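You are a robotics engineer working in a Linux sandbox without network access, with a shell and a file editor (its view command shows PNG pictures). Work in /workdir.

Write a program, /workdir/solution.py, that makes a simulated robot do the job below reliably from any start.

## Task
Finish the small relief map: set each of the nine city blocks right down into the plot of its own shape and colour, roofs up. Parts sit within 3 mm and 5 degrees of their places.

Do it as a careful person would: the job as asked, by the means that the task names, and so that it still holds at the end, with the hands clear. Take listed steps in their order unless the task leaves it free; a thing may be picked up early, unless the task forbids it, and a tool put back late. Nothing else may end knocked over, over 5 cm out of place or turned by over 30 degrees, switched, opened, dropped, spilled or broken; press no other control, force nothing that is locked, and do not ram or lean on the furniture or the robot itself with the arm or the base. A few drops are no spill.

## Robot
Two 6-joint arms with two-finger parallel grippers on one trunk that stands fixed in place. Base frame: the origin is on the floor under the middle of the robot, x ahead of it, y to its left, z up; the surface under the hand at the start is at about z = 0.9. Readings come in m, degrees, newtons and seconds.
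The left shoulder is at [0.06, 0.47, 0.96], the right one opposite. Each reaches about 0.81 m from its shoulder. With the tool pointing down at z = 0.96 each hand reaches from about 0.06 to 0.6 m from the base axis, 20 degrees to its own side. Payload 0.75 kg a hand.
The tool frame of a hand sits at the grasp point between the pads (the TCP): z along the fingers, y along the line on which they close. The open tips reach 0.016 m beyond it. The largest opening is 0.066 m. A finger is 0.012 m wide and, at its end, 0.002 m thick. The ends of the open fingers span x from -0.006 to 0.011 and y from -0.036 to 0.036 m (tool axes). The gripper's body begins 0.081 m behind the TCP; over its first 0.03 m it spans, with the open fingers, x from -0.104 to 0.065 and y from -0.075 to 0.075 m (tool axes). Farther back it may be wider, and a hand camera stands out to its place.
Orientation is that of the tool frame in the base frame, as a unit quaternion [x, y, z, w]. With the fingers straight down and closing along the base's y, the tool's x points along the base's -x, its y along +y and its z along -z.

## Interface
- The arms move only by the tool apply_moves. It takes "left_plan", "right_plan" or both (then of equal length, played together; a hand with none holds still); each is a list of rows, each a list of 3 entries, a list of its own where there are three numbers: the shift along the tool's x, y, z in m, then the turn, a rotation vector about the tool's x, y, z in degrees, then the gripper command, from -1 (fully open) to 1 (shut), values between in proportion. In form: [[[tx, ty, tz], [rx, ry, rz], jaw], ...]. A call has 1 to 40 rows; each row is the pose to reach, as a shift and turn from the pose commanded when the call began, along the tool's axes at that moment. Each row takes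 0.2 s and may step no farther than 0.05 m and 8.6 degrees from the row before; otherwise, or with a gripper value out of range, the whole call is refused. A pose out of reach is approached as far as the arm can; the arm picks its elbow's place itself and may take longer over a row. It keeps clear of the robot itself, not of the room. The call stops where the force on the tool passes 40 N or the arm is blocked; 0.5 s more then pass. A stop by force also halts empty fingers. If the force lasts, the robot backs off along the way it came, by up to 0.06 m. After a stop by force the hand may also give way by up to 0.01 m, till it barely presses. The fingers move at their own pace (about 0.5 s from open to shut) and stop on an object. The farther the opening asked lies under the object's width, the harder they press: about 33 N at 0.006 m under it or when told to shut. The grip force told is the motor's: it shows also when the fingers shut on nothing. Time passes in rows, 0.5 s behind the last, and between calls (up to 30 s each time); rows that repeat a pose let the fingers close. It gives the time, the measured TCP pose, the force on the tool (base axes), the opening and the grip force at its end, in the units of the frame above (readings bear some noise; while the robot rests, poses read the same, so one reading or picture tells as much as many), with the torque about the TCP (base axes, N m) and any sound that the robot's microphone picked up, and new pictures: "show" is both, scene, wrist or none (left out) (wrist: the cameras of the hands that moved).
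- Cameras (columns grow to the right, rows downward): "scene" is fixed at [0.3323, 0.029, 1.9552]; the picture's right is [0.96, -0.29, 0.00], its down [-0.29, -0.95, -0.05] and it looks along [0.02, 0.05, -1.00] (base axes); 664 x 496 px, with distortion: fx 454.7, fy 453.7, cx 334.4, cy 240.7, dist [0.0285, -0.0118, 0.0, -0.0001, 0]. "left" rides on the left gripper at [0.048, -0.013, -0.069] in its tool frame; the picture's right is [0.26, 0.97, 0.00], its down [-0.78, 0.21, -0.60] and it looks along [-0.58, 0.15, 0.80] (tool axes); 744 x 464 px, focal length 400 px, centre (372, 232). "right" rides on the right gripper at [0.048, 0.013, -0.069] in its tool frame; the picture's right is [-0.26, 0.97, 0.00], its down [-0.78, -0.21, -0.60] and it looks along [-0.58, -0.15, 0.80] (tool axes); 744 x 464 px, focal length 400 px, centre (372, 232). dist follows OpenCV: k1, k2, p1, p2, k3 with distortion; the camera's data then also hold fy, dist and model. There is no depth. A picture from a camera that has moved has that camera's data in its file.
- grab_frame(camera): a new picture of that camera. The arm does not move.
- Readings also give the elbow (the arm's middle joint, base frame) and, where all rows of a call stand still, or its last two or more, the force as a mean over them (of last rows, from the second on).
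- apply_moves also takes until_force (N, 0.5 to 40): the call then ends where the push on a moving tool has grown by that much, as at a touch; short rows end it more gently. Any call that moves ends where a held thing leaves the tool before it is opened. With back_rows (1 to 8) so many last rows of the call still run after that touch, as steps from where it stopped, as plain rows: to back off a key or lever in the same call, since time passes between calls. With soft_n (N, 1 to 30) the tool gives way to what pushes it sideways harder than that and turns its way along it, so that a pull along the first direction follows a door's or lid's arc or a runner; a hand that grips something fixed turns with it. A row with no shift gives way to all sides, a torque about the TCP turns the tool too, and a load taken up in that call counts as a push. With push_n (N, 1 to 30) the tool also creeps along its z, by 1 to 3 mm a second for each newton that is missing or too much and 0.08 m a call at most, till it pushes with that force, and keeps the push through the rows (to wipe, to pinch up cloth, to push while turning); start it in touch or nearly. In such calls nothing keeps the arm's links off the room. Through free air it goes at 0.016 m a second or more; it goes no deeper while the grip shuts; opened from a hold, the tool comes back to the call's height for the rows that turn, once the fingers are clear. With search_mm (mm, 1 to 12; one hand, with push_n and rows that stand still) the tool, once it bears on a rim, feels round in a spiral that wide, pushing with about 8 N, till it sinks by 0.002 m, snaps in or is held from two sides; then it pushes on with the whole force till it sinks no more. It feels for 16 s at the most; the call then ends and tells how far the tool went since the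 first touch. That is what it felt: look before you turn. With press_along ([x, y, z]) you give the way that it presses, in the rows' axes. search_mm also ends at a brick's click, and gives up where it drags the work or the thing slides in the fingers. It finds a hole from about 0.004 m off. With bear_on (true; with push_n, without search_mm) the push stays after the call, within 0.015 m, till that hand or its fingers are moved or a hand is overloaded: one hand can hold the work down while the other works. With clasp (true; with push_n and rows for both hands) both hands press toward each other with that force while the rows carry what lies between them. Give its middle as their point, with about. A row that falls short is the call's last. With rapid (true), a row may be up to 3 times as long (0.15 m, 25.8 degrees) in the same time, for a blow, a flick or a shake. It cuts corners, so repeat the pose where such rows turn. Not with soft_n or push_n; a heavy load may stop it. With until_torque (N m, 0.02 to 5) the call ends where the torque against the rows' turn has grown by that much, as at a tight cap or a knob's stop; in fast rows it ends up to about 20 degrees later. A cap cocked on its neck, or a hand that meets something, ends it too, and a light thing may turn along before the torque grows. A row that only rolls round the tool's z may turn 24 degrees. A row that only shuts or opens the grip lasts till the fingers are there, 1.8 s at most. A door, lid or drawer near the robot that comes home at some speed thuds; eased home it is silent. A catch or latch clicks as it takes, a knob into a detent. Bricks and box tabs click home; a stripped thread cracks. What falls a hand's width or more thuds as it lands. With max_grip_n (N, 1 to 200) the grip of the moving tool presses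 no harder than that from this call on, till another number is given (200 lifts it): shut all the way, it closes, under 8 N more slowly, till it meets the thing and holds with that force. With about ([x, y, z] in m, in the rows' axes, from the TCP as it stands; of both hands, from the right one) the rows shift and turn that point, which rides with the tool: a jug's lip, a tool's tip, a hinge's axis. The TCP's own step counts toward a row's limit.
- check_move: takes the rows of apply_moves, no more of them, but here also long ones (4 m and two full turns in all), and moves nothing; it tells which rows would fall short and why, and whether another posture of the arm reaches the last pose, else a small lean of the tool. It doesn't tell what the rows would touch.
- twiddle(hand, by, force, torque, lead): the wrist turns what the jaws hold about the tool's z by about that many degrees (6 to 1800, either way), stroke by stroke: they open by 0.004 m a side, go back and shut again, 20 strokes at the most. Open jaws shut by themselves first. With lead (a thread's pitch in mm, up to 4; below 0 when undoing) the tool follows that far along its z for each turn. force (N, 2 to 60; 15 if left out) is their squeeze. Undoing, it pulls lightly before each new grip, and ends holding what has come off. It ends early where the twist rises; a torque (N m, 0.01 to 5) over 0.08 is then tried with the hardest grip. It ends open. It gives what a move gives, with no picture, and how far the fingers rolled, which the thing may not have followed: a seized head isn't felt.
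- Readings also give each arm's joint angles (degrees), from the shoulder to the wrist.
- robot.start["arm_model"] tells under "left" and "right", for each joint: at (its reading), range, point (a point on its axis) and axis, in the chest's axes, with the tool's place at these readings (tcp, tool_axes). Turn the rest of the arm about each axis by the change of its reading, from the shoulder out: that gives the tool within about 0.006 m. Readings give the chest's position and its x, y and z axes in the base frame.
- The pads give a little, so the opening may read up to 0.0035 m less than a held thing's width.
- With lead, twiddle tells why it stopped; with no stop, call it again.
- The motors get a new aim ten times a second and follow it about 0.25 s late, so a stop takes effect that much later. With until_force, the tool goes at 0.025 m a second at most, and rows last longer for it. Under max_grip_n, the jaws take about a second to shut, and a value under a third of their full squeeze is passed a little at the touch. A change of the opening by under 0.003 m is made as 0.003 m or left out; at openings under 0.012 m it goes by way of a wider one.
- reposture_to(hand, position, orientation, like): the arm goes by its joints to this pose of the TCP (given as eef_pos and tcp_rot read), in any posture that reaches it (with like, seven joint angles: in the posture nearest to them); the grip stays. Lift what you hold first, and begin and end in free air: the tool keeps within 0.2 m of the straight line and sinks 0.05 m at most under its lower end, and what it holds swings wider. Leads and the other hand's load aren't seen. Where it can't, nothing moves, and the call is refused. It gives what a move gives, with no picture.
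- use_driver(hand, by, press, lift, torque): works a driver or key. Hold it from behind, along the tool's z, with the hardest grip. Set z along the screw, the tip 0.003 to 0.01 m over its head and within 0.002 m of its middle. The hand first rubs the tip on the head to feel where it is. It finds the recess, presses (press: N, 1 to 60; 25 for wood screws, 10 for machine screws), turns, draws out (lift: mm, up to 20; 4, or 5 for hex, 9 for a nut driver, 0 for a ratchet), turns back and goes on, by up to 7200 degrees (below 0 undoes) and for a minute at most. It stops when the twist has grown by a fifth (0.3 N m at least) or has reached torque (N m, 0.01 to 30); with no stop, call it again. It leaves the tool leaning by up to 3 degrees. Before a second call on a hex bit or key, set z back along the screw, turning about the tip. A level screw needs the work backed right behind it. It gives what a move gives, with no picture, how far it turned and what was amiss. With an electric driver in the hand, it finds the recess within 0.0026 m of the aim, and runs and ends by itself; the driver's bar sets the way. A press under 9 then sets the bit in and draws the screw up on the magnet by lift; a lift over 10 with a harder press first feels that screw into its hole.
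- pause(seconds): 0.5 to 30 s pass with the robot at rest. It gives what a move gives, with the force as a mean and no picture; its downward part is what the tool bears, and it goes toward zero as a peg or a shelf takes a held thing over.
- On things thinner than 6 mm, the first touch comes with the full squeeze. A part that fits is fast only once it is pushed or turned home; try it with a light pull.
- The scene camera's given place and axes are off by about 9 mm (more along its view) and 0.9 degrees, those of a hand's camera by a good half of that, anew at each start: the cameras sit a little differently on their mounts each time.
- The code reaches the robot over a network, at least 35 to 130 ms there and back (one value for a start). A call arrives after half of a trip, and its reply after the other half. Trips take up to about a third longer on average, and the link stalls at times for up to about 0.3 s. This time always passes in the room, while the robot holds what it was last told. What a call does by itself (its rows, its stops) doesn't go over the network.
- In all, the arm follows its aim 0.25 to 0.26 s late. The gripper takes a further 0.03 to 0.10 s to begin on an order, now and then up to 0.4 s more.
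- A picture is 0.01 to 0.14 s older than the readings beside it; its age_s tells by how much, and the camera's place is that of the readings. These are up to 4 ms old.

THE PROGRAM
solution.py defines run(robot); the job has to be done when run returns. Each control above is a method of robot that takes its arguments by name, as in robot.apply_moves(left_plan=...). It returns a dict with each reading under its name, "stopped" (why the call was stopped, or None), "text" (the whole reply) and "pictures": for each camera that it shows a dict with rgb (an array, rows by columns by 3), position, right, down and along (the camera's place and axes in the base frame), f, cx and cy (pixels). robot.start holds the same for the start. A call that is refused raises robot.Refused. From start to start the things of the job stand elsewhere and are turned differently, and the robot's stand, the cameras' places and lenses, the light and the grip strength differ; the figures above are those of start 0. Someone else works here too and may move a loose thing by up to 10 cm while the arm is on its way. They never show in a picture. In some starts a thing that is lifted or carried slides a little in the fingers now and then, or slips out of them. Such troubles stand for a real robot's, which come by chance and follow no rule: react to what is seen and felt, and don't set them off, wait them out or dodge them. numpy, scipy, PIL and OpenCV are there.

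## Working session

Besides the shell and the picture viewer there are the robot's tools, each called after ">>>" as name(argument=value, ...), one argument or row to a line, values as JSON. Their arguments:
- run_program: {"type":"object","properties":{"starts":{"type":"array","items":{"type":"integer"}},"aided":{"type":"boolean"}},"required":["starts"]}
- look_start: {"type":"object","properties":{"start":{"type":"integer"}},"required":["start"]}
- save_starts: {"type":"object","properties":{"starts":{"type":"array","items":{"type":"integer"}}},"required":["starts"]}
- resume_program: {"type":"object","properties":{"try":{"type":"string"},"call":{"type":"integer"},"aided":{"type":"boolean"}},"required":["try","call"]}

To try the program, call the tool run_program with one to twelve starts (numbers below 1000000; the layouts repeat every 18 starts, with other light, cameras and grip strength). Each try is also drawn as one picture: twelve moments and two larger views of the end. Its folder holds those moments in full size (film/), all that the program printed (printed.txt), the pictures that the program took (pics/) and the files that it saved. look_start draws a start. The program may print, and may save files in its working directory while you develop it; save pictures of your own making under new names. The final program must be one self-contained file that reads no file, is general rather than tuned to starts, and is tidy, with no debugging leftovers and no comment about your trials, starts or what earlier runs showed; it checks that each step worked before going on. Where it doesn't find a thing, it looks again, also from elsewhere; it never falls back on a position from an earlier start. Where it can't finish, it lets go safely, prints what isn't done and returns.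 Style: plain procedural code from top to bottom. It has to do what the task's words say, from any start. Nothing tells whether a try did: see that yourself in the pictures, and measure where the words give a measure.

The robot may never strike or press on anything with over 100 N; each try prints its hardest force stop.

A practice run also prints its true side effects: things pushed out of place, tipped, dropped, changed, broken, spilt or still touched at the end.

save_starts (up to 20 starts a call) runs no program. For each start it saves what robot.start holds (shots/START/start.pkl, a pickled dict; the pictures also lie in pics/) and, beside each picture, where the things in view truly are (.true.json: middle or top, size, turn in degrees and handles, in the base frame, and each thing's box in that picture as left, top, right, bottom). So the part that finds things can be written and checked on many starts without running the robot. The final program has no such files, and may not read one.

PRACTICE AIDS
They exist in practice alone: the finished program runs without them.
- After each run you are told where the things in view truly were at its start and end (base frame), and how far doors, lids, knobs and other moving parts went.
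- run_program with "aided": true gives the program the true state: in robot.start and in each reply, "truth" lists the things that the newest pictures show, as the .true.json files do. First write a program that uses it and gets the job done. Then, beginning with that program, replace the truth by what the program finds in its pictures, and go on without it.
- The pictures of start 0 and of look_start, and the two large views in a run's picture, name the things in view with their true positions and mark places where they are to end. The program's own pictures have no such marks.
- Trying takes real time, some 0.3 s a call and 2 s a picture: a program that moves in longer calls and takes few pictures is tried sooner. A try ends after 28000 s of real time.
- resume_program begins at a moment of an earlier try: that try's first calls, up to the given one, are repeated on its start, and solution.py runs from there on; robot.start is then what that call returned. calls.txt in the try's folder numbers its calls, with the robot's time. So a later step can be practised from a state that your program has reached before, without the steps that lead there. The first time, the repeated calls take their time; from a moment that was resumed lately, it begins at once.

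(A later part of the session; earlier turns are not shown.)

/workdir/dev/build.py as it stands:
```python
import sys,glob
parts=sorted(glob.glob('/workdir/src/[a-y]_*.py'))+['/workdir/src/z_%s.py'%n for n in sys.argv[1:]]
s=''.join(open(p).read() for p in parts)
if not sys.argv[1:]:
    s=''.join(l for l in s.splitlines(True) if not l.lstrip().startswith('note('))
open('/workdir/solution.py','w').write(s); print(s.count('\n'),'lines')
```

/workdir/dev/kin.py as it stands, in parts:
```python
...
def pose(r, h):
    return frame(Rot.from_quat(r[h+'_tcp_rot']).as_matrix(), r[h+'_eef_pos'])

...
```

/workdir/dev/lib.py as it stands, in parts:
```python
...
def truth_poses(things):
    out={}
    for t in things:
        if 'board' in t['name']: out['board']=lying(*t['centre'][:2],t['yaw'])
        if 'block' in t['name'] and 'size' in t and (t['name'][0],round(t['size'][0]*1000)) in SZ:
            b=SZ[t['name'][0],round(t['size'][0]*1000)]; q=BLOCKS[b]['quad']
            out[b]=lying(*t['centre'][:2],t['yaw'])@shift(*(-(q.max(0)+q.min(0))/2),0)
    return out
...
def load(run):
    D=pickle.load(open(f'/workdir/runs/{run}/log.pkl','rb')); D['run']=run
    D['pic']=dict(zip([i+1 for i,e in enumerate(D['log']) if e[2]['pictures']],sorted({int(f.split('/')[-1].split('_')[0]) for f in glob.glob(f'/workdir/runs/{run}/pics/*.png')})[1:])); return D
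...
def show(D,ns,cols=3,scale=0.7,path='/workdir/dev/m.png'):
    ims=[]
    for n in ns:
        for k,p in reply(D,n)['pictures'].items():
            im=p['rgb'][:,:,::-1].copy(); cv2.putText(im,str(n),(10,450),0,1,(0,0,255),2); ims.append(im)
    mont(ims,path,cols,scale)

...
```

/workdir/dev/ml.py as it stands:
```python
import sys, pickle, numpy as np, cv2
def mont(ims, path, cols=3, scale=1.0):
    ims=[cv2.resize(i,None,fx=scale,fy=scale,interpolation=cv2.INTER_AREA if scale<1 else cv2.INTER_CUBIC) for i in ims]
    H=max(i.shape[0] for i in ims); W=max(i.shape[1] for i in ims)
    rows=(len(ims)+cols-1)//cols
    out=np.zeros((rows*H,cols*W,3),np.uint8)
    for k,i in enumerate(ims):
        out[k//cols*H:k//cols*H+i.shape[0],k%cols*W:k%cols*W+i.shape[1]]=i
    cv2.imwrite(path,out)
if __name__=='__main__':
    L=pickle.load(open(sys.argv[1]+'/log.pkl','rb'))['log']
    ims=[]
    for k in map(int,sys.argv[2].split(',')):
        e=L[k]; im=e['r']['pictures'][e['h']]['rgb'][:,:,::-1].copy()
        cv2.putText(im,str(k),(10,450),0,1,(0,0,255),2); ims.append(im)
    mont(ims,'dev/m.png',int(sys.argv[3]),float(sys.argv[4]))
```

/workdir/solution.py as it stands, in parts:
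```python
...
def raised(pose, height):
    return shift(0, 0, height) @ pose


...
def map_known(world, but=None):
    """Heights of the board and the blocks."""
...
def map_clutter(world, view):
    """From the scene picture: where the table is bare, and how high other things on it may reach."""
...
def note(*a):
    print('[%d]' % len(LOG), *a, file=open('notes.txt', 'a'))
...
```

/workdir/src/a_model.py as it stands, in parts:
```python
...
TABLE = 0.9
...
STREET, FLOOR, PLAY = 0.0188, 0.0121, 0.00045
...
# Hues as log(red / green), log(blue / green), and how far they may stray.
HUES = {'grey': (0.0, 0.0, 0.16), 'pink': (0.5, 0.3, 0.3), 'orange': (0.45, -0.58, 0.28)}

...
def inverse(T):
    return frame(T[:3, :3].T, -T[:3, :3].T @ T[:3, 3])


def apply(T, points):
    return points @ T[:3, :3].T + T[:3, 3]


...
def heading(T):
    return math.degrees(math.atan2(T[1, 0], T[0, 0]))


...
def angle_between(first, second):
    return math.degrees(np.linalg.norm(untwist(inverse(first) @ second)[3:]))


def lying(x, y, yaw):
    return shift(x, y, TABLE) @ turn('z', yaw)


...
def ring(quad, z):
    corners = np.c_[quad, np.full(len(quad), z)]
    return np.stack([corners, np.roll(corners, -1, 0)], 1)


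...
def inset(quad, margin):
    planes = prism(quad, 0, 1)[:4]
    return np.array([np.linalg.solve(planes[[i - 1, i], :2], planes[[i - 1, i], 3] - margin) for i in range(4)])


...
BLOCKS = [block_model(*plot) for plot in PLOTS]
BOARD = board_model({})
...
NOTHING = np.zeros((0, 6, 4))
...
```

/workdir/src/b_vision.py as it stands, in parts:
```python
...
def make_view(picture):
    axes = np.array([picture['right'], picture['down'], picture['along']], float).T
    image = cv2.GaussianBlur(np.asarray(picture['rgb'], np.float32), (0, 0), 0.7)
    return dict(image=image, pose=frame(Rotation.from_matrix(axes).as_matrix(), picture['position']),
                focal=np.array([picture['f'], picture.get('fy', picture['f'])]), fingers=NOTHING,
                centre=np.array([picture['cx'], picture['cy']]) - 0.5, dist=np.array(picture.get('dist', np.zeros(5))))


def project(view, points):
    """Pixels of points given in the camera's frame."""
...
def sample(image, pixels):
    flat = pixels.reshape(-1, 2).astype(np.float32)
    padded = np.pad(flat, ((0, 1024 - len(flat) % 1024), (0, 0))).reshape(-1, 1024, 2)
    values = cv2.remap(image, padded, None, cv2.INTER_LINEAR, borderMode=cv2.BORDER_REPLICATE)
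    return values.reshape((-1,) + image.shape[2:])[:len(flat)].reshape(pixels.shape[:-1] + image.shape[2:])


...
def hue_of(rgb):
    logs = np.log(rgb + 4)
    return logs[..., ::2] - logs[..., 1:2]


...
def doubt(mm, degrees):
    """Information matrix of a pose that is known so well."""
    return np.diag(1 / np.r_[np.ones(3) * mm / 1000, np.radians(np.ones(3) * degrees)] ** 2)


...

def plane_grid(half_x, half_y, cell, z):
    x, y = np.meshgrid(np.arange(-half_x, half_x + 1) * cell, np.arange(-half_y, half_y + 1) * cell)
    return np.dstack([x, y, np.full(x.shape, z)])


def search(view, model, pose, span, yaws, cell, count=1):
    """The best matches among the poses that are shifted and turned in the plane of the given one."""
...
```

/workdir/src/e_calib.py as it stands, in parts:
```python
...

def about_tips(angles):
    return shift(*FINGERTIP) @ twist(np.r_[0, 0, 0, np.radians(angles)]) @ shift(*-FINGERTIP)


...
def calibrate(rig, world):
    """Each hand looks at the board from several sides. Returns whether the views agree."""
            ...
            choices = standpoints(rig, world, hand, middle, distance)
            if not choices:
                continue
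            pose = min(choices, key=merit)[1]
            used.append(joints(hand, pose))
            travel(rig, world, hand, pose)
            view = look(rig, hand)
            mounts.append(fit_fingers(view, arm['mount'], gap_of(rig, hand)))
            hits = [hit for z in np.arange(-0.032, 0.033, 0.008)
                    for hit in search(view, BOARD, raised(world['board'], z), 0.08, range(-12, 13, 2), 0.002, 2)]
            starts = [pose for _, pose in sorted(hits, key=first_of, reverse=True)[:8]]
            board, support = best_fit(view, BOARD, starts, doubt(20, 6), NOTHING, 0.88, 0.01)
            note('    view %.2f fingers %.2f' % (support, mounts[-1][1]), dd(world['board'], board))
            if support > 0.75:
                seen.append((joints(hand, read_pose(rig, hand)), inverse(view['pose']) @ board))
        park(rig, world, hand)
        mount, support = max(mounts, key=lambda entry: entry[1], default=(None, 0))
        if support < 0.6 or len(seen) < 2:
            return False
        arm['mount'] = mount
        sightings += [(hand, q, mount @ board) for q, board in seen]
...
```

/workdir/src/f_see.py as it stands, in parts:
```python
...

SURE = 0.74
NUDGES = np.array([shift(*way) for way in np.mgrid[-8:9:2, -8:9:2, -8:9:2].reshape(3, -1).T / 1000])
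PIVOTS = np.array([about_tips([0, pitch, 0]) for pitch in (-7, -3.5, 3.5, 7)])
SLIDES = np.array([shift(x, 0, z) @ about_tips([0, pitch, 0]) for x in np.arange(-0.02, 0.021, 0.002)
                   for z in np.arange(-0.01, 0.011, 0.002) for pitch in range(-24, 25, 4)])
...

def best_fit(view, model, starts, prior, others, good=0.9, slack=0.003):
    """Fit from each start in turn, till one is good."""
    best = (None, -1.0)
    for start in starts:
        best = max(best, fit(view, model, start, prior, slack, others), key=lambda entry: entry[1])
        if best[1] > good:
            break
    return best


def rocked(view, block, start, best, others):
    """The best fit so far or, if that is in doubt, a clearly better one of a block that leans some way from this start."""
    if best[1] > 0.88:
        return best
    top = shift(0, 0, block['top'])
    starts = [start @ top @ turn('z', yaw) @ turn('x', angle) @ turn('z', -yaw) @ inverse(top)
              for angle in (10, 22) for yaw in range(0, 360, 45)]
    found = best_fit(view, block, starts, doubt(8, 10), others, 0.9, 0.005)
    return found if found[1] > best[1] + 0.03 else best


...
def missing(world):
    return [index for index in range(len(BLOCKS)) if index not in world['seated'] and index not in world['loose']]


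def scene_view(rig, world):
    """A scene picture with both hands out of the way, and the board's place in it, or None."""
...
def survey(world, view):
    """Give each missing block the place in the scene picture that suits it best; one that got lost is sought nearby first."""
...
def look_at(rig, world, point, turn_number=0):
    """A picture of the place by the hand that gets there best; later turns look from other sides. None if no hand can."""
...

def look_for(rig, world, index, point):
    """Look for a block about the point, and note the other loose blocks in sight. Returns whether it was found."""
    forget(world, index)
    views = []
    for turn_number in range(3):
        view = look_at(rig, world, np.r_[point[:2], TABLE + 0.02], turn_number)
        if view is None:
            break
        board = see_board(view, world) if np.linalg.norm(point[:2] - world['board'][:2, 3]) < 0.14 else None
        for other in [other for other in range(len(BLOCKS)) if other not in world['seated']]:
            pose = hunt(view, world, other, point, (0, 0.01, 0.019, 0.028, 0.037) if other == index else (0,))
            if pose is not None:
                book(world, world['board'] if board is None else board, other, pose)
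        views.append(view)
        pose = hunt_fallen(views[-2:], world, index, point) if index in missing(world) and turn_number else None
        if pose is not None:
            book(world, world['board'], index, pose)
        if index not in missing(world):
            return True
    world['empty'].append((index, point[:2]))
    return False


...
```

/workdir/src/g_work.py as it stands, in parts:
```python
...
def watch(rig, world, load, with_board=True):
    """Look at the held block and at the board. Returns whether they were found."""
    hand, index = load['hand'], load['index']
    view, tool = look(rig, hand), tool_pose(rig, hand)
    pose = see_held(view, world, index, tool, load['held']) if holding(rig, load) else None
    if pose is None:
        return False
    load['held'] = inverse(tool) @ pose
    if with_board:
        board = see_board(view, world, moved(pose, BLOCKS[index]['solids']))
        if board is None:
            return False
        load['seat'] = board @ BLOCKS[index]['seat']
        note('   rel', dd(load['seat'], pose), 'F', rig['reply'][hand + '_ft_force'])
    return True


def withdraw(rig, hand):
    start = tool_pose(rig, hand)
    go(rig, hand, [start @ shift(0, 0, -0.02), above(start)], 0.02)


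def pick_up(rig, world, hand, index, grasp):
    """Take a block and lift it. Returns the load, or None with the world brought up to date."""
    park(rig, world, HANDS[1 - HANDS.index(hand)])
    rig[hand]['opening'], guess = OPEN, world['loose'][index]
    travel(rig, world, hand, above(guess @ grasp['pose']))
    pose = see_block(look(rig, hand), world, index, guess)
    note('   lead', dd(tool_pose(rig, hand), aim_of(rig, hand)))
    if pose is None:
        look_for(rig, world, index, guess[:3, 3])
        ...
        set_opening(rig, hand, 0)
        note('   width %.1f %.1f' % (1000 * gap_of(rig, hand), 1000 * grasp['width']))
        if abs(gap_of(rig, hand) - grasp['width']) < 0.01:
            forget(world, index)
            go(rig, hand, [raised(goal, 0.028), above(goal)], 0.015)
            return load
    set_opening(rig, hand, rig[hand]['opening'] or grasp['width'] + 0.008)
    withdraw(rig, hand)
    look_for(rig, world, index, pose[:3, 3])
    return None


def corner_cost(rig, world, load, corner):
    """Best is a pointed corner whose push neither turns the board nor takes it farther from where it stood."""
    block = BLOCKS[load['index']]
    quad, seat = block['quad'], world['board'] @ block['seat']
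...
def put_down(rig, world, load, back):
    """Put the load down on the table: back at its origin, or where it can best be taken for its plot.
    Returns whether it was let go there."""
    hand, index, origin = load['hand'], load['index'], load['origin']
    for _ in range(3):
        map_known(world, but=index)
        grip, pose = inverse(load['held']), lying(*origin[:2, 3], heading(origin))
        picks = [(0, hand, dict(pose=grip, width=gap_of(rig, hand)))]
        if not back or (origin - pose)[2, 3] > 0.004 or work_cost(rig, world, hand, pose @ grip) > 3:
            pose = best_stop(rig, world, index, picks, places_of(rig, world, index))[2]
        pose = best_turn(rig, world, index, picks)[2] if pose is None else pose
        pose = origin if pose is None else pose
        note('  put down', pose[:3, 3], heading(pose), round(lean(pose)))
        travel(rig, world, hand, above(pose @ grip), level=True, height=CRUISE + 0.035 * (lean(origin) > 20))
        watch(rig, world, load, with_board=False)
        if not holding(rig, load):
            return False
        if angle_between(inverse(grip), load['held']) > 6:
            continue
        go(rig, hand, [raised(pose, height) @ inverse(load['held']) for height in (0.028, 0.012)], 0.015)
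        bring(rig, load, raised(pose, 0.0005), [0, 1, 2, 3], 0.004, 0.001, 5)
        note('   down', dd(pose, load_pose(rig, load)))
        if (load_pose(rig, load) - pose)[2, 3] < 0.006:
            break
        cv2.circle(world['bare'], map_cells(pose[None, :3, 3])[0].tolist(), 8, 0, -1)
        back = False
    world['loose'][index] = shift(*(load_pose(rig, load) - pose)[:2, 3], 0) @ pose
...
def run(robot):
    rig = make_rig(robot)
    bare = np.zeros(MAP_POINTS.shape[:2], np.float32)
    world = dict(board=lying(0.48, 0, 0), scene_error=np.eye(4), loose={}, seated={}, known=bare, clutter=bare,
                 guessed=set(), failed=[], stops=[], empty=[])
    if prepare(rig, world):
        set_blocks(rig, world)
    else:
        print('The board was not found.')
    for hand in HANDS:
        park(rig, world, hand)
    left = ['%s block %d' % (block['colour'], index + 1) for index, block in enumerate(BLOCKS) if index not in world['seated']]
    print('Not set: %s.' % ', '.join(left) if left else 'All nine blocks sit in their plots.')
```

```bash
cd /workdir && cat > dev/t_scene.py <<'E'
exec(open('/workdir/dev/lib.py').read())
import os, multiprocessing
cv2.setNumThreads(1)
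def park(*a): pass
class R: pass
def one(s):
    global note
    st=pickle.load(open(f'shots/{s}/start.pkl','rb')); tr=truth_poses(json.load(open(f'shots/{s}/pics/000_scene.true.json'))['things'])
    l='%3d'%s; N=[]; note=lambda *a:N.append(a[0])
    p=dict(st['pictures']['scene'])
    rb=R(); rb.grab_frame=lambda camera:dict(pictures=dict(scene=p))
    W=dict(board=lying(0.48,0,0),scene_error=np.eye(4),seated={},loose={},guessed=set(),empty=[])
    v,b=scene_view(dict(robot=rb),W)
    l+=' %s'%(N[0][-4:])
    if b is None: return l+' NO BOARD'
    if 'board' not in tr: return l+' no truth'
    W['board']=tr['board']; v['pose']=tr['board']@inverse(b)@v['pose']; survey(W,v)
    sc=[(float(n.split()[-1]),int(n.split()[-2])) for n in N[1:]]
    l+=' n%d/%d err %.1f min %s'%(len(W['loose']),len(tr)-1,max(np.linalg.norm((W['loose'][k]-tr[k])[:2,3])*1000 for k in W['loose'] if k in tr),min(sc))
    def col(P,pts): return np.median(sample(v['image'],project(v,apply(inverse(v['pose'])@P,pts))),0)
    streets=np.concatenate([np.linspace(*side,20) for side in ring(inset(BOARD['quad'],0.005),STREET)])
    w=col(tr['board'],streets); l+=' white %s %3d'%(hue_of(w),w.max())
    t=col(tr['board'],np.concatenate([np.linspace(*side, 30) for side in ring(inset(BOARD['quad'], -0.03), 0)])); l+=' table %s'%hue_of(t)
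    for c in HUES:
        cs=np.array([col(tr[k],BLOCKS[k]['patch']) for k in range(9) if k in tr and BLOCKS[k]['colour']==c]); m=np.median(cs,0)
        l+=' %s%s %3d'%(c[0],hue_of(m),m.max())
    return l
if __name__=='__main__':
    with multiprocessing.Pool(2) as p:
        for l in p.imap(one,sorted(map(int,os.listdir('shots')))): print(l,flush=True)
E
OMP_NUM_THREADS=1 python dev/t_scene.py
```

```text
  0 0.99 n9/9 err 3.2 min (1.03, 6) white [-0.06  0.03] 253 table [ 0.1  -0.14] g[-0.08  0.1 ] 199 p[0.42 0.38] 225 o[ 0.3  -0.42] 227
  1 0.96 n9/9 err 2.0 min (1.32, 5) white [-0.04  0.01] 251 table [ 0.13 -0.2 ] g[-0.05  0.03] 185 p[0.48 0.31] 236 o[ 0.36 -0.5 ] 246
  2 0.94 n9/9 err 2.7 min (1.36, 5) white [-0.03  0.01] 226 table [ 0.17 -0.21] g[-0.03  0.03] 161 p[0.49 0.31] 223 o[ 0.42 -0.52] 218
  3 0.89 n9/9 err 3.6 min (1.34, 0) white [0.01 0.  ] 228 table [ 0.2  -0.23] g[-0.    0.02] 161 p[0.54 0.31] 230 o[ 0.45 -0.55] 230
  4 0.99 n9/9 err 1.1 min (1.27, 5) white [0.01 0.01] 254 table [ 0.22 -0.2 ] g[0.02 0.04] 193 p[0.53 0.33] 248 o[ 0.45 -0.51] 247
  5 0.99 n9/9 err 2.7 min (0.86, 4) white [ 0.01 -0.01] 249 table [ 0.23 -0.27] g[ 0.05 -0.04] 208 p[0.4  0.22] 248 o[ 0.31 -0.42] 245
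  6 0.98 n9/9 err 2.7 min (1.23, 4) white [ 0.01 -0.04] 254 table [ 0.22 -0.26] g[ 0.05 -0.04] 204 p[0.5  0.24] 252 o[ 0.42 -0.53] 250
  7 0.95 n9/9 err 2.2 min (1.06, 1) white [ 0.06 -0.05] 252 table [ 0.27 -0.29] g[ 0.09 -0.05] 179 p[0.57 0.23] 241 o[ 0.44 -0.55] 248
  8 0.97 n9/9 err 3.6 min (1.28, 5) white [-0.01  0.01] 236 table [ 0.17 -0.22] g[-0.02  0.02] 164 p[0.52 0.33] 221 o[ 0.41 -0.51] 233
  9 0.98 n9/9 err 2.7 min (1.27, 4) white [ 0. -0.] 254 table [ 0.14 -0.19] g[-0.03  0.05] 198 p[0.51 0.34] 240 o[ 0.36 -0.47] 247
 10 0.97 n9/9 err 1.2 min (1.1, 4) white [-0.01  0.02] 239 table [ 0.16 -0.18] g[-0.02  0.04] 188 p[0.48 0.32] 225 o[ 0.31 -0.41] 227
 11 0.99 n9/9 err 2.7 min (1.33, 6) white [ 0.04 -0.03] 254 table [ 0.23 -0.26] g[ 0.07 -0.02] 187 p[0.54 0.26] 250 o[ 0.39 -0.48] 250
 12 0.92 n9/9 err 2.4 min (1.26, 7) white [ 0.05 -0.02] 215 table [ 0.23 -0.23] g[ 0.06 -0.01] 144 p[0.61 0.28] 209 o[ 0.52 -0.6 ] 227
 13 0.97 n9/9 err 3.4 min (1.3, 5) white [ 0.02 -0.  ] 243 table [ 0.21 -0.22] g[0.02 0.01] 168 p[0.55 0.3 ] 231 o[ 0.44 -0.52] 246
 14 0.99 n9/9 err 1.5 min (1.34, 0) white [ 0.03 -0.04] 225 table [ 0.22 -0.27] g[ 0.03 -0.03] 155 p[0.54 0.26] 224 o[ 0.44 -0.58] 229
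 15 0.94 n9/9 err 1.6 min (1.29, 4) white [0.02 0.  ] 245 table [ 0.21 -0.23] g[0.03 0.01] 179 p[0.55 0.32] 229 o[ 0.41 -0.51] 241
 16 0.93 n9/9 err 2.3 min (1.28, 7) white [-0.04  0.01] 243 table [ 0.13 -0.22] g[-0.04  0.02] 170 p[0.47 0.3 ] 223 o[ 0.38 -0.52] 229
 17 0.93 n9/9 err 4.0 min (1.24, 5) white [ 0.06 -0.06] 238 table [ 0.23 -0.3 ] g[ 0.06 -0.06] 181 p[0.55 0.2 ] 230 o[ 0.45 -0.56] 244
 22 0.92 n9/9 err 1.8 min (1.26, 2) white [ 0. -0.] 254 table [ 0.18 -0.21] g[0.   0.02] 207 p[0.42 0.29] 251 o[ 0.31 -0.51] 252
 24 0.45 NO BOARD
 26 0.94 n9/9 err 4.0 min (1.06, 6) white [-0.05  0.01] 253 table [ 0.12 -0.17] g[-0.06  0.07] 183 p[0.45 0.36] 231 o[ 0.3 -0.4] 236
200 0.99 n9/9 err 2.2 min (1.12, 6) white [0. 0.] 254 table [ 0.19 -0.2 ] g[0.01 0.02] 201 p[0.44 0.27] 245 o[ 0.29 -0.39] 247
201 0.91 n9/9 err 2.5 min (1.28, 4) white [0.02 0.  ] 252 table [ 0.2  -0.24] g[0.01 0.02] 183 p[0.5 0.3] 249 o[ 0.36 -0.48] 249
202 0.88 n9/9 err 1.4 min (1.38, 5) white [ 0.01 -0.01] 254 table [ 0.24 -0.22] g[0.04 0.01] 205 p[0.46 0.28] 253 o[ 0.35 -0.47] 250
203 0.96 n9/9 err 1.7 min (1.12, 6) white [0. 0.] 254 table [ 0.15 -0.2 ] g[-0.02  0.04] 197 p[0.44 0.31] 251 o[ 0.32 -0.44] 252
204 0.98 n9/9 err 3.4 min (1.3, 4) white [ 0.   -0.01] 222 table [ 0.2  -0.25] g[ 0.02 -0.01] 161 p[0.54 0.29] 217 o[ 0.4 -0.5] 217
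205 0.97 n9/9 err 1.5 min (1.26, 5) white [ 0.04 -0.02] 246 table [ 0.23 -0.24] g[ 0.04 -0.  ] 164 p[0.56 0.29] 236 o[ 0.45 -0.54] 244
206 0.96 n8/9 err 3.5 min (1.27, 5) white [0.01 0.  ] 253 table [ 0.19 -0.19] g[0.02 0.06] 180 p[0.52 0.33] 234 o[ 0.36 -0.47] 251
207 0.89 n9/9 err 2.9 min (1.02, 4) white [ 0. -0.] 254 table [ 0.16 -0.2 ] g[-0.03  0.04] 216 p[0.41 0.32] 252 o[ 0.33 -0.46] 252
208 0.97 n9/9 err 4.0 min (1.42, 4) white [ 0.   -0.01] 212 table [ 0.2  -0.22] g[-0.  0.] 160 p[0.55 0.31] 215 o[ 0.45 -0.56] 225
209 0.89 n9/9 err 4.5 min (1.02, 3) white [-0.    0.05] 216 table [ 0.18 -0.17] g[-0.01  0.06] 165 p[0.5  0.35] 213 o[ 0.43 -0.45] 213
210 0.95 n9/9 err 2.0 min (1.28, 7) white [ 0.01 -0.03] 252 table [ 0.18 -0.27] g[ 0.   -0.02] 176 p[0.54 0.27] 234 o[ 0.36 -0.55] 251
211 0.90 n9/9 err 3.2 min (1.09, 4) white [0. 0.] 253 table [ 0.2  -0.22] g[0.03 0.02] 190 p[0.44 0.28] 245 o[ 0.28 -0.41] 250
212 0.98 n9/9 err 1.1 min (1.28, 2) white [0. 0.] 241 table [ 0.18 -0.22] g[0.01 0.01] 177 p[0.43 0.28] 243 o[ 0.28 -0.39] 239
213 0.97 n9/9 err 2.1 min (1.41, 5) white [-0.   -0.01] 241 table [ 0.17 -0.24] g[-0.   -0.01] 181 p[0.56 0.31] 211 o[ 0.36 -0.53] 250
214 0.98 n9/9 err 2.0 min (1.28, 4) white [ 0.01 -0.01] 211 table [ 0.17 -0.22] g[-0.01  0.02] 144 p[0.54 0.33] 203 o[ 0.42 -0.51] 205
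215 0.97 n9/9 err 1.9 min (1.36, 7) white [-0.01 -0.02] 241 table [ 0.17 -0.28] g[ 0.01 -0.04] 171 p[0.53 0.26] 235 o[ 0.37 -0.53] 228
216 0.95 n9/9 err 2.6 min (1.26, 5) white [0.   0.02] 222 table [ 0.18 -0.2 ] g[0.   0.04] 159 p[0.54 0.34] 218 o[ 0.46 -0.51] 224
217 0.93 n9/9 err 2.6 min (1.28, 4) white [-0.02 -0.  ] 243 table [ 0.17 -0.25] g[-0.01 -0.01] 176 p[0.49 0.27] 228 o[ 0.32 -0.46] 237
218 0.94 n9/9 err 3.3 min (0.91, 1) white [-0.01  0.03] 246 table [ 0.17 -0.18] g[-0.02  0.05] 178 p[0.49 0.34] 228 o[ 0.35 -0.43] 235
219 0.94 n9/9 err 2.7 min (1.34, 0) white [ 0. -0.] 245 table [ 0.19 -0.23] g[-0.    0.01] 166 p[0.51 0.29] 242 o[ 0.4  -0.49] 244
220 0.88 n9/9 err 1.5 min (1.33, 5) white [0.01 0.02] 238 table [ 0.2 -0.2] g[0.01 0.03] 172 p[0.51 0.32] 230 o[ 0.41 -0.47] 241
221 0.93 n9/9 err 0.8 min (1.34, 5) white [0.01 0.01] 246 table [ 0.22 -0.2 ] g[0.01 0.03] 176 p[0.54 0.32] 245 o[ 0.38 -0.51] 246
222 0.99 n9/9 err 2.3 min (1.34, 5) white [-0.02 -0.01] 254 table [ 0.13 -0.25] g[-0.02 -0.01] 189 p[0.45 0.26] 248 o[ 0.35 -0.52] 244
223 0.90 n9/9 err 1.4 min (1.32, 3) white [-0.01  0.02] 251 table [ 0.16 -0.15] g[-0.03  0.08] 191 p[0.46 0.35] 239 o[ 0.35 -0.43] 237
224 0.98 n9/9 err 3.7 min (1.28, 5) white [0.03 0.06] 224 table [ 0.22 -0.15] g[0.05 0.07] 155 p[0.59 0.39] 213 o[ 0.47 -0.47] 214
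225 0.99 n9/9 err 3.2 min (1.11, 5) white [ 0.01 -0.02] 157 table [ 0.22 -0.28] g[ 0.02 -0.  ] 107 p[0.56 0.29] 149 o[ 0.5 -0.6] 142
226 0.99 n9/9 err 1.8 min (1.21, 2) white [ 0. -0.] 254 table [ 0.19 -0.24] g[ 0.01 -0.02] 213 p[0.4  0.26] 251 o[ 0.28 -0.48] 252
227 0.94 n9/9 err 2.6 min (1.22, 6) white [-0.03  0.02] 249 table [ 0.14 -0.22] g[-0.03  0.04] 185 p[0.45 0.31] 232 o[ 0.31 -0.4 ] 238
228 0.97 n9/9 err 3.0 min (1.35, 5) white [ 0.06 -0.05] 235 table [ 0.23 -0.29] g[ 0.06 -0.05] 164 p[0.61 0.26] 220 o[ 0.45 -0.56] 244
229 0.93 n9/9 err 4.1 min (1.25, 6) white [ 0.01 -0.06] 254 table [ 0.24 -0.3 ] g[ 0.08 -0.06] 200 p[0.47 0.22] 252 o[ 0.37 -0.55] 252
230 0.95 n9/9 err 3.8 min (1.26, 7) white [0.02 0.01] 245 table [ 0.21 -0.21] g[0.02 0.02] 168 p[0.53 0.3 ] 234 o[ 0.4 -0.5] 246
231 0.96 n9/9 err 1.6 min (1.34, 4) white [ 0.01 -0.  ] 234 table [ 0.19 -0.23] g[0.02 0.01] 173 p[0.58 0.31] 220 o[ 0.34 -0.43] 234
232 0.89 n9/9 err 3.3 min (1.22, 7) white [-0.04  0.04] 213 table [ 0.14 -0.17] g[-0.05  0.07] 153 p[0.47 0.35] 194 o[ 0.38 -0.47] 205
233 0.92 n9/9 err 2.0 min (1.41, 5) white [0.02 0.02] 222 table [ 0.16 -0.18] g[0.   0.05] 158 p[0.54 0.33] 215 o[ 0.43 -0.49] 218
234 0.97 n9/9 err 3.9 min (1.27, 7) white [0.01 0.02] 234 table [ 0.19 -0.19] g[-0.    0.05] 175 p[0.51 0.31] 223 o[ 0.43 -0.51] 232
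235 1.00 n9/9 err 3.0 min (1.31, 3) white [ 0.05 -0.03] 238 table [ 0.24 -0.25] g[ 0.05 -0.01] 178 p[0.53 0.25] 229 o[ 0.42 -0.49] 238
236 0.98 n9/9 err 2.5 min (0.94, 6) white [-0. -0.] 254 table [ 0.16 -0.22] g[-0.01  0.  ] 209 p[0.34 0.27] 246 o[ 0.16 -0.44] 250
237 0.95 n9/9 err 2.6 min (1.29, 4) white [ 0.01 -0.02] 250 table [ 0.17 -0.24] g[-0. -0.] 192 p[0.47 0.28] 250 o[ 0.32 -0.49] 250
238 0.91 n9/9 err 1.1 min (1.12, 4) white [ 0. -0.] 254 table [ 0.2  -0.21] g[0.02 0.02] 213 p[0.39 0.28] 253 o[ 0.31 -0.43] 252
239 0.99 n9/9 err 1.5 min (1.4, 5) white [ 0.03 -0.01] 250 table [ 0.23 -0.21] g[0.04 0.  ] 186 p[0.53 0.29] 250 o[ 0.4  -0.53] 251
240 0.96 n9/9 err 2.7 min (1.18, 4) white [0.02 0.01] 243 table [ 0.19 -0.19] g[0.01 0.01] 184 p[0.48 0.27] 233 o[ 0.38 -0.47] 237
241 0.97 n9/9 err 1.2 min (1.33, 5) white [ 0. -0.] 254 table [ 0.21 -0.23] g[0.02 0.  ] 181 p[0.49 0.28] 248 o[ 0.34 -0.51] 251
242 0.93 n9/9 err 4.3 min (0.95, 6) white [ 0. -0.] 254 table [ 0.18 -0.24] g[-0.   -0.02] 207 p[0.36 0.26] 252 o[ 0.25 -0.43] 253
243 0.98 n9/9 err 2.7 min (1.29, 7) white [ 0.02 -0.02] 254 table [ 0.23 -0.25] g[ 0.04 -0.02] 184 p[0.56 0.28] 250 o[ 0.46 -0.58] 246
244 1.00 n9/9 err 2.6 min (1.3, 4) white [ 0.01 -0.02] 228 table [ 0.2  -0.25] g[ 0.01 -0.02] 160 p[0.55 0.27] 218 o[ 0.43 -0.57] 234
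245 0.89 n9/9 err 2.9 min (1.28, 7) white [-0.01 -0.07] 249 table [ 0.17 -0.31] g[-0.03 -0.05] 182 p[0.47 0.23] 246 o[ 0.33 -0.52] 248
246 0.90 n9/9 err 2.6 min (1.29, 5) white [0.04 0.01] 237 table [ 0.22 -0.22] g[0.03 0.03] 163 p[0.57 0.33] 226 o[ 0.45 -0.52] 243
247 0.96 n9/9 err 5.0 min (1.23, 1) white [0.   0.02] 250 table [ 0.18 -0.2 ] g[0.   0.04] 175 p[0.52 0.32] 239 o[ 0.39 -0.46] 243
248 0.89 n9/9 err 2.0 min (0.73, 1) white [0.   0.08] 253 table [ 0.2  -0.11] g[-0.    0.13] 190 p[0.55 0.43] 230 o[ 0.41 -0.39] 248
249 0.99 n9/9 err 1.6 min (1.22, 4) white [ 0. -0.] 254 table [ 0.25 -0.26] g[ 0.07 -0.04] 222 p[0.56 0.27] 250 o[ 0.29 -0.53] 253
250 1.00 n9/9 err 2.4 min (1.32, 4) white [0.03 0.  ] 232 table [ 0.21 -0.23] g[0.03 0.01] 163 p[0.55 0.3 ] 224 o[ 0.42 -0.49] 235
251 1.00 n9/9 err 2.0 min (1.37, 6) white [-0. -0.] 254 table [ 0.14 -0.22] g[-0.03  0.01] 188 p[0.46 0.29] 245 o[ 0.36 -0.51] 249
252 1.00 n9/9 err 2.7 min (1.15, 6) white [-0.01  0.02] 251 table [ 0.15 -0.18] g[-0.02  0.06] 195 p[0.45 0.33] 234 o[ 0.34 -0.44] 245
253 0.95 n9/9 err 1.7 min (1.36, 5) white [ 0.03 -0.02] 253 table [ 0.23 -0.26] g[ 0.05 -0.03] 181 p[0.56 0.25] 244 o[ 0.33 -0.46] 244
254 0.96 n9/9 err 2.6 min (1.22, 6) white [-0.01  0.01] 236 table [ 0.16 -0.22] g[-0.01  0.02] 174 p[0.46 0.3 ] 226 o[ 0.31 -0.42] 229
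255 0.90 n9/9 err 2.3 min (1.33, 7) white [ 0.01 -0.03] 241 table [ 0.18 -0.27] g[ 0.   -0.02] 173 p[0.48 0.25] 230 o[ 0.35 -0.5 ] 245
256 0.95 n9/9 err 1.4 min (1.23, 5) white [ 0.02 -0.01] 211 table [ 0.19 -0.23] g[0.02 0.  ] 163 p[0.47 0.26] 208 o[ 0.37 -0.45] 207
```

```bash
cd /workdir && cat > dev/t2.py <<'E'
exec(open('/workdir/dev/lib.py').read())
ims=[cv2.imread(f'shots/{s}/pics/000_scene.png') for s in (24,206,248,225)]
mont(ims,'dev/m.png',2,1)
import os
for s in sorted(map(int,os.listdir('shots'))):
    st=pickle.load(open(f'shots/{s}/start.pkl','rb'))
    print(s,[ (int(np.percentile(p['rgb'].max(2),50)),int(np.percentile(p['rgb'].max(2),99))) for k,p in sorted(st['pictures'].items())],end='; ')
E
python dev/t2.py
```

```text
0 [(161, 255), (171, 255), (156, 255)]; 1 [(143, 240), (149, 243), (151, 255)]; 2 [(119, 213), (159, 255), (130, 227)]; 3 [(147, 245), (132, 231), (147, 234)]; 4 [(165, 255), (139, 224), (162, 255)]; 5 [(176, 248), (160, 253), (181, 251)]; 6 [(216, 255), (190, 255), (176, 255)]; 7 [(161, 246), (143, 233), (170, 254)]; 8 [(136, 234), (166, 255), (156, 239)]; 9 [(146, 224), (163, 244), (168, 255)]; 10 [(168, 255), (165, 240), (166, 240)]; 11 [(160, 244), (155, 240), (166, 255)]; 12 [(143, 253), (176, 255), (148, 235)]; 13 [(166, 255), (146, 247), (163, 250)]; 14 [(168, 255), (151, 241), (143, 237)]; 15 [(146, 221), (163, 244), (161, 247)]; 16 [(140, 237), (167, 255), (149, 241)]; 17 [(154, 255), (146, 239), (161, 243)]; 22 [(164, 255), (148, 248), (193, 255)]; 24 [(193, 255), (164, 255), (183, 255)]; 26 [(165, 255), (163, 255), (172, 255)]; 200 [(165, 255), (166, 255), (166, 255)]; 201 [(135, 251), (147, 243), (153, 255)]; 202 [(161, 250), (170, 255), (167, 255)]; 203 [(153, 241), (177, 255), (174, 255)]; 204 [(137, 232), (163, 255), (144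, 220)]; 205 [(154, 253), (149, 255), (159, 243)]; 206 [(140, 226), (149, 254), (172, 255)]; 207 [(189, 255), (185, 255), (182, 255)]; 208 [(131, 230), (153, 239), (139, 235)]; 209 [(178, 255), (150, 255), (124, 226)]; 210 [(155, 233), (157, 243), (171, 255)]; 211 [(135, 209), (123, 232), (165, 255)]; 212 [(165, 255), (203, 255), (165, 247)]; 213 [(147, 232), (144, 236), (157, 252)]; 214 [(159, 255), (157, 255), (137, 216)]; 215 [(144, 247), (155, 243), (157, 244)]; 216 [(146, 255), (126, 250), (154, 235)]; 217 [(168, 249), (164, 247), (169, 250)]; 218 [(172, 255), (145, 246), (155, 247)]; 219 [(154, 254), (144, 233), (164, 252)]; 220 [(141, 228), (146, 255), (147, 248)]; 221 [(146, 231), (134, 215), (155, 252)]; 222 [(158, 246), (175, 255), (157, 255)]; 223 [(162, 255), (154, 255), (151, 252)]; 224 [(156, 252), (152, 254), (148, 236)]; 225 [(157, 240), (160, 233), (94, 160)]; 226 [(154, 235), (186, 255), (182, 255)]; 227 [(164, 255), (159, 255), (165, 248)]; 228 [(137, 207), (167, 254), (158, 246)]; 229 [(179, 255), (131, 227), (193, 255)]; 230 [(171, 255), (168, 255), (176, 255)]; 231 [(164, 244), (177, 249), (166, 236)]; 232 [(146, 244), (153, 248), (133, 224)]; 233 [(137, 226), (130, 222), (134, 227)]; 234 [(170, 247), (138, 221), (164, 243)]; 235 [(175, 255), (167, 255), (155, 240)]; 236 [(160, 255), (158, 253), (173, 255)]; 237 [(162, 255), (140, 235), (165, 255)]; 238 [(161, 255), (178, 252), (182, 255)]; 239 [(135, 214), (153, 253), (158, 255)]; 240 [(156, 237), (151, 240), (160, 243)]; 241 [(165, 255), (138, 245), (159, 255)]; 242 [(162, 255), (156, 254), (200, 255)]; 243 [(152, 235), (156, 255), (164, 255)]; 244 [(182, 255), (155, 231), (152, 229)]; 245 [(180, 255), (148, 252), (173, 254)]; 246 [(161, 254), (150, 234), (159, 254)]; 247 [(172, 255), (136, 242),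 (167, 250)]; 248 [(151, 245), (166, 255), (155, 255)]; 249 [(175, 253), (199, 255), (184, 255)]; 250 [(144, 220), (150, 229), (149, 238)]; 251 [(148, 241), (149, 242), (164, 255)]; 252 [(155, 221), (144, 221), (150, 255)]; 253 [(176, 255), (142, 227), (167, 255)]; 254 [(159, 252), (174, 255), (158, 238)]; 255 [(154, 252), (172, 255), (149, 247)]; 256 [(156, 248), (165, 255), (142, 212)]; 
```

View /workdir/dev/m.png

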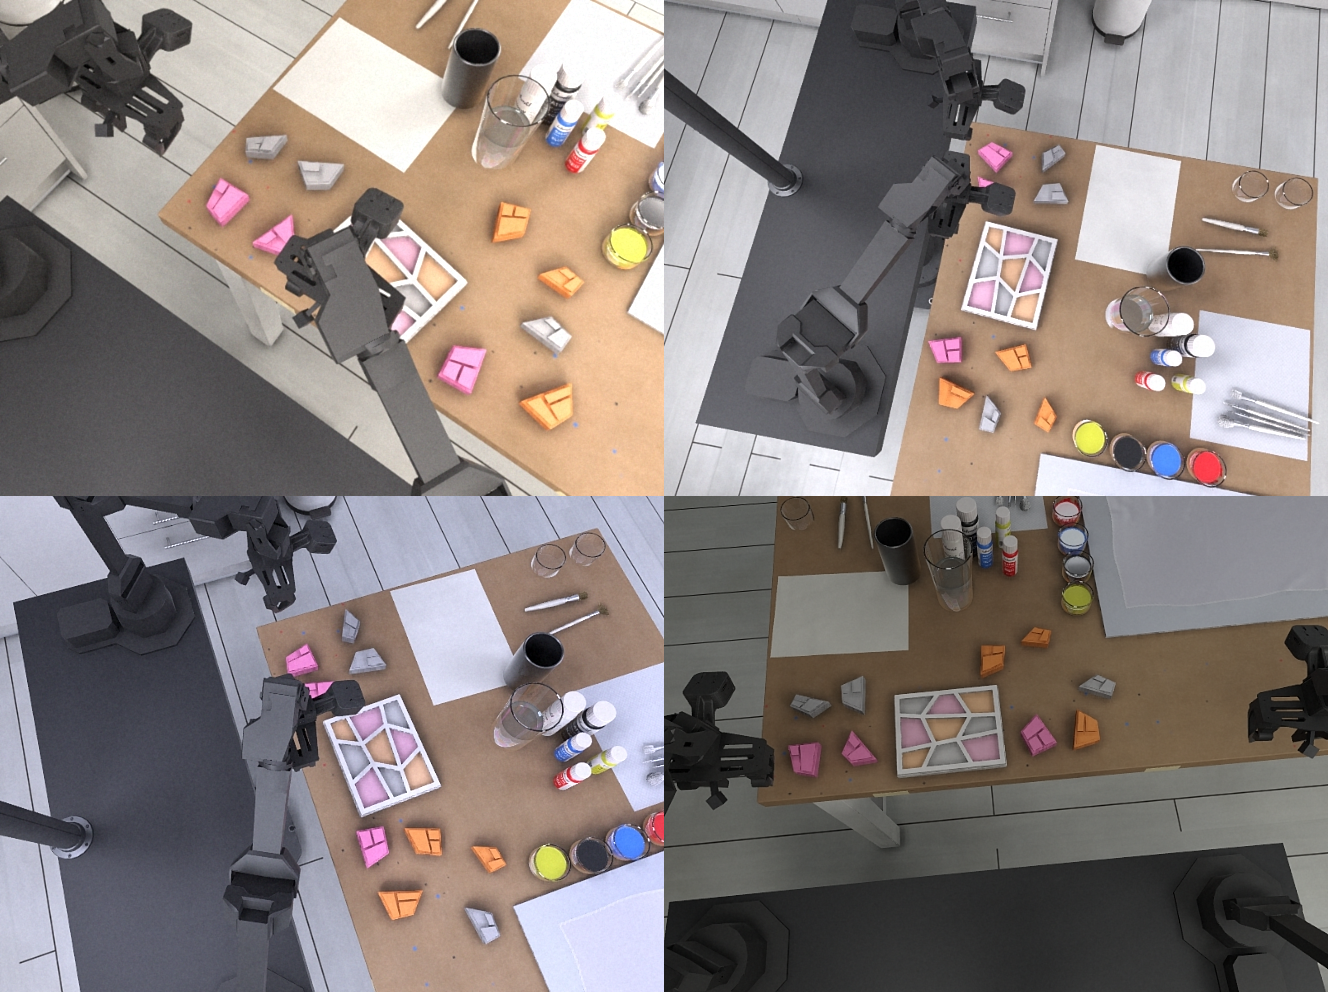

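```bash
cd /workdir && python - <<'E'
import re
def sub(f,a,b):
    s=open(f).read(); assert s.count(a)==1,(f,a,s.count(a)); open(f,'w').write(s.replace(a,b))
sub('src/a_model.py',"'orange': (0.45, -0.58, 0.28)","'orange': (0.4, -0.55, 0.28)")
sub('src/b_vision.py','''(0, 0), 0.7)
    return dict(image=image, pose''','''(0, 0), 0.7)
    image *= np.float32(np.clip(215 / (np.percentile(image.max(2), 99.5) + 1), 1, 2))
    return dict(image=image, pose''')
sub('src/e_calib.py','''            hits = [hit for z in np.arange(-0.032, 0.033, 0.008)
                    for hit in search(view, BOARD, raised(world['board'], z), 0.08, range(-12, 13, 2), 0.002, 2)]
            starts = [pose for _, pose in sorted(hits, key=first_of, reverse=True)[:8]]
            board, support = best_fit(view, BOARD, starts, doubt(20, 6), NOTHING, 0.88, 0.01)
''','''            board, support = sight_board(view, world['board'], 0.08, range(-12, 13, 2))
''')
sub('src/e_calib.py','''def about_tips(''','''def sight_board(view, pose, span, yaws):
    """The fit of the empty board in the picture of a hand that is not calibrated yet."""
    hits = [hit for z in np.arange(-0.032, 0.033, 0.008) for hit in search(view, BOARD, raised(pose, z), span, yaws, 0.002, 2)]
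    starts = [start for _, start in sorted(hits, key=first_of, reverse=True)[:8]]
    return best_fit(view, BOARD, starts, doubt(20, 6), NOTHING, 0.88, 0.01)


def about_tips(''')
s=open('src/f_see.py').read()
i=s.index('def best_fit'); j=s.index('def rocked')
bf=s[i:j]; open('src/f_see.py','w').write(s[:i]+s[j:])
sub('src/b_vision.py','def plane_grid(',bf+'def plane_grid(')
sub('src/f_see.py','''SURE = 0.74
''','''SURE = 0.74
# Where the hands look for what the scene camera does not show.
ROUND = [np.array([x, y, TABLE + 0.02]) for y in (-0.1, -0.3, -0.5, 0.1, 0.3, 0.5) for x in (0.36, 0.55)]
''')
sub('src/f_see.py','''def look_for(''','''def look_for_board(rig, world):
    """The board's place as a hand finds it on its round over the table, or None."""
    for point in ROUND:
        view = look_at(rig, world, point)
        if view is not None:
            board, support = sight_board(view, lying(*point[:2], 0), 0.12, range(0, 360, 3))
            note('    round %.2f' % support, point, board[:3, 3], heading(board))
            if support > SURE:
                return lying(*board[:2, 3], heading(board))
    return None


def look_for(''')
sub('src/g_work.py','''        if board is None:
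            continue
        world['board'] = board
        map_clutter(world, view)
        map_known(world)
        if calibrate(rig, world):
            world['origin'] = world['board']
            view, board = scene_view(rig, world)
            if board is not None and np.linalg.norm((board - world['board'])[:3, 3]) < 0.06:
                world['scene_error'] = world['board'] @ inverse(board)
                view['pose'] = world['scene_error'] @ view['pose']
                survey(world, view)
                map_clutter(world, view)
                return True
    return False
''','''        if board is None:
            map_clutter(world, view)
            board = look_for_board(rig, world)
        if board is None:
            continue
        world['board'] = board
        map_clutter(world, view)
        map_known(world)
        if not calibrate(rig, world):
            continue
        view, board = scene_view(rig, world)
        board = world['board'] if board is None else board
        if np.linalg.norm((board - world['board'])[:3, 3]) < 0.06:
            world.update(origin=world['board'], scene_error=world['board'] @ inverse(board))
            view['pose'] = world['scene_error'] @ view['pose']
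            survey(world, view)
            map_clutter(world, view)
            return True
    return False
''')
sub('src/g_work.py','''                look_for(rig, world, index, pose[:3, 3])
        else:
            return
''','''                look_for(rig, world, index, pose[:3, 3])
            for point in ROUND if idle == 2 else []:
                if missing(world):
                    look_for(rig, world, missing(world)[0], point)
        else:
            return
''')
sub('src/g_work.py','''    hand, index, origin = load['hand'], load['index'], load['origin']
    for _ in range(3):''','''    hand, index, origin = load['hand'], load['index'], load['origin']
    for attempt in range(3):''')
sub('src/g_work.py','''        if angle_between(inverse(grip), load['held']) > 6:
''','''        if angle_between(inverse(grip), load['held']) > 6 and attempt < 2:
''')
sub('src/g_work.py',"print('The board was not found.')","print('The board was not found, or not seen well enough.')")
E
cat > src/z_blind.py <<'E'

_scene_view = scene_view
def scene_view(rig, world):
    return _scene_view(rig, world)[0], None
_scene_guesses = scene_guesses
def scene_guesses(view, world, index):
    return [] if index in (3, 6) else _scene_guesses(view, world, index)
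E
python dev/build.py dev blind && python -c "import ast;ast.parse(open('solution.py').read())" && OMP_NUM_THREADS=1 python dev/t_scene.py | cut -c1-40 | awk '{gsub(/[(,]/,"",$7); if ($7<1.1 || $3!="n9/9") print}'
```

```text
1593 lines
0 0.99 n9/9 err 3.2 min 1.05 7) whit
5 0.99 n9/9 err 2.7 min 1.06 4) whit
7 0.95 n9/9 err 2.2 min 1.06 1) whit
 24 0.45 NO BOARD
206 0.96 n8/9 err 3.5 min 1.27 5) whit
209 0.89 n9/9 err 4.5 min 1.02 3) whit
218 0.94 n9/9 err 3.3 min 0.91 1) whit
236 0.98 n9/9 err 2.5 min 1.07 6) whit
248 0.89 n9/9 err 2.0 min 0.73 1) whit
```

>>> run_program(
  starts=[31,32],
)

```text
start 31: the program ran to its end; ended at 1371 s after 509 calls; force stops 2, the hardest at 40 N; side effects: none; picture: runs/020_start31/film.png
truly, at the start (base frame, m): small map board middle [0.379, -0.112, 0.909], turned 5.0 degrees; orange city block middle [0.526, -0.397, 0.912], turned 103.0 degrees; grey city block middle [0.501, 0.099, 0.913], turned 21.0 degrees; pink city block middle [0.324, -0.293, 0.912], turned -157.0 degrees; pink city block middle [0.333, 0.217, 0.912], turned -116.0 degrees; orange city block middle [0.34, -0.403, 0.912], turned 2.0 degrees; grey city block middle [0.462, 0.194, 0.913], turned 59.0 degrees; grey city block middle [0.431, -0.411, 0.912], turned 78.0 degrees; pink city block middle [0.344, 0.046, 0.913], turned 169.0 degrees; orange city block middle [0.535, -0.26, 0.912], turned 0.0 degrees; test sheet middle [0.66, 0.11, 0.9], its own corners [[0.56, 0.262, 0.9], [0.55, -0.035, 0.9], [0.76, -0.042, 0.9], [0.77, 0.255, 0.902]], 100% lying open; yellow paint dish middle [0.631, -0.412, 0.918], turned 70.0 degrees
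truly, at the end (base frame, m): small map board middle [0.374, -0.118, 0.909], turned 6.0 degrees; orange city block middle [0.313, -0.179, 0.924], turned 5.0 degrees; grey city block middle [0.371, -0.171, 0.925], turned 5.0 degrees; pink city block middle [0.438, -0.16, 0.924], turned 6.0 degrees; pink city block middle [0.309, -0.123, 0.924], turned 5.0 degrees; orange city block middle [0.371, -0.117, 0.924], turned 6.0 degrees; grey city block middle [0.433, -0.112, 0.925], turned 6.0 degrees; grey city block middle [0.31, -0.067, 0.924], turned 6.0 degrees; pink city block middle [0.366, -0.066, 0.925], turned 5.0 degrees; orange city block middle [0.429, -0.062, 0.924], turned 6.0 degrees
All nine blocks sit in their plots.

start 32: the program ran to its end; ended at 1358 s after 518 calls; force stops 0; side effects: none; picture: runs/020_start32/film.png
truly, at the start (base frame, m): small map board middle [0.453, -0.052, 0.909], turned -88.0 degrees; orange city block middle [0.579, -0.313, 0.912], turned 97.0 degrees; grey city block middle [0.495, 0.158, 0.913], turned -10.0 degrees; pink city block middle [0.372, -0.227, 0.912], turned 82.0 degrees; pink city block middle [0.357, 0.204, 0.912], turned 89.0 degrees; orange city block middle [0.388, -0.342, 0.912], turned -12.0 degrees; grey city block middle [0.491, 0.249, 0.913], turned -122.0 degrees; grey city block middle [0.521, -0.418, 0.912], turned 98.0 degrees; pink city block middle [0.374, 0.118, 0.913], turned 171.0 degrees; orange city block middle [0.467, -0.247, 0.912], turned -19.0 degrees
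truly, at the end (base frame, m): small map board middle [0.451, -0.05, 0.909], turned -89.0 degrees; orange city block middle [0.394, 0.016, 0.924], turned -89.0 degrees; grey city block middle [0.398, -0.042, 0.925], turned -89.0 degrees; pink city block middle [0.404, -0.109, 0.924], turned -89.0 degrees; pink city block middle [0.451, 0.016, 0.924], turned -88.0 degrees; orange city block middle [0.452, -0.046, 0.924], turned -89.0 degrees; grey city block middle [0.452, -0.109, 0.925], turned -89.0 degrees; grey city block middle [0.506, 0.012, 0.924], turned -89.0 degrees; pink city block middle [0.503, -0.047, 0.925], turned -89.0 degrees; orange city block middle [0.502, -0.109, 0.924], turned -89.0 degrees
All nine blocks sit in their plots.
```

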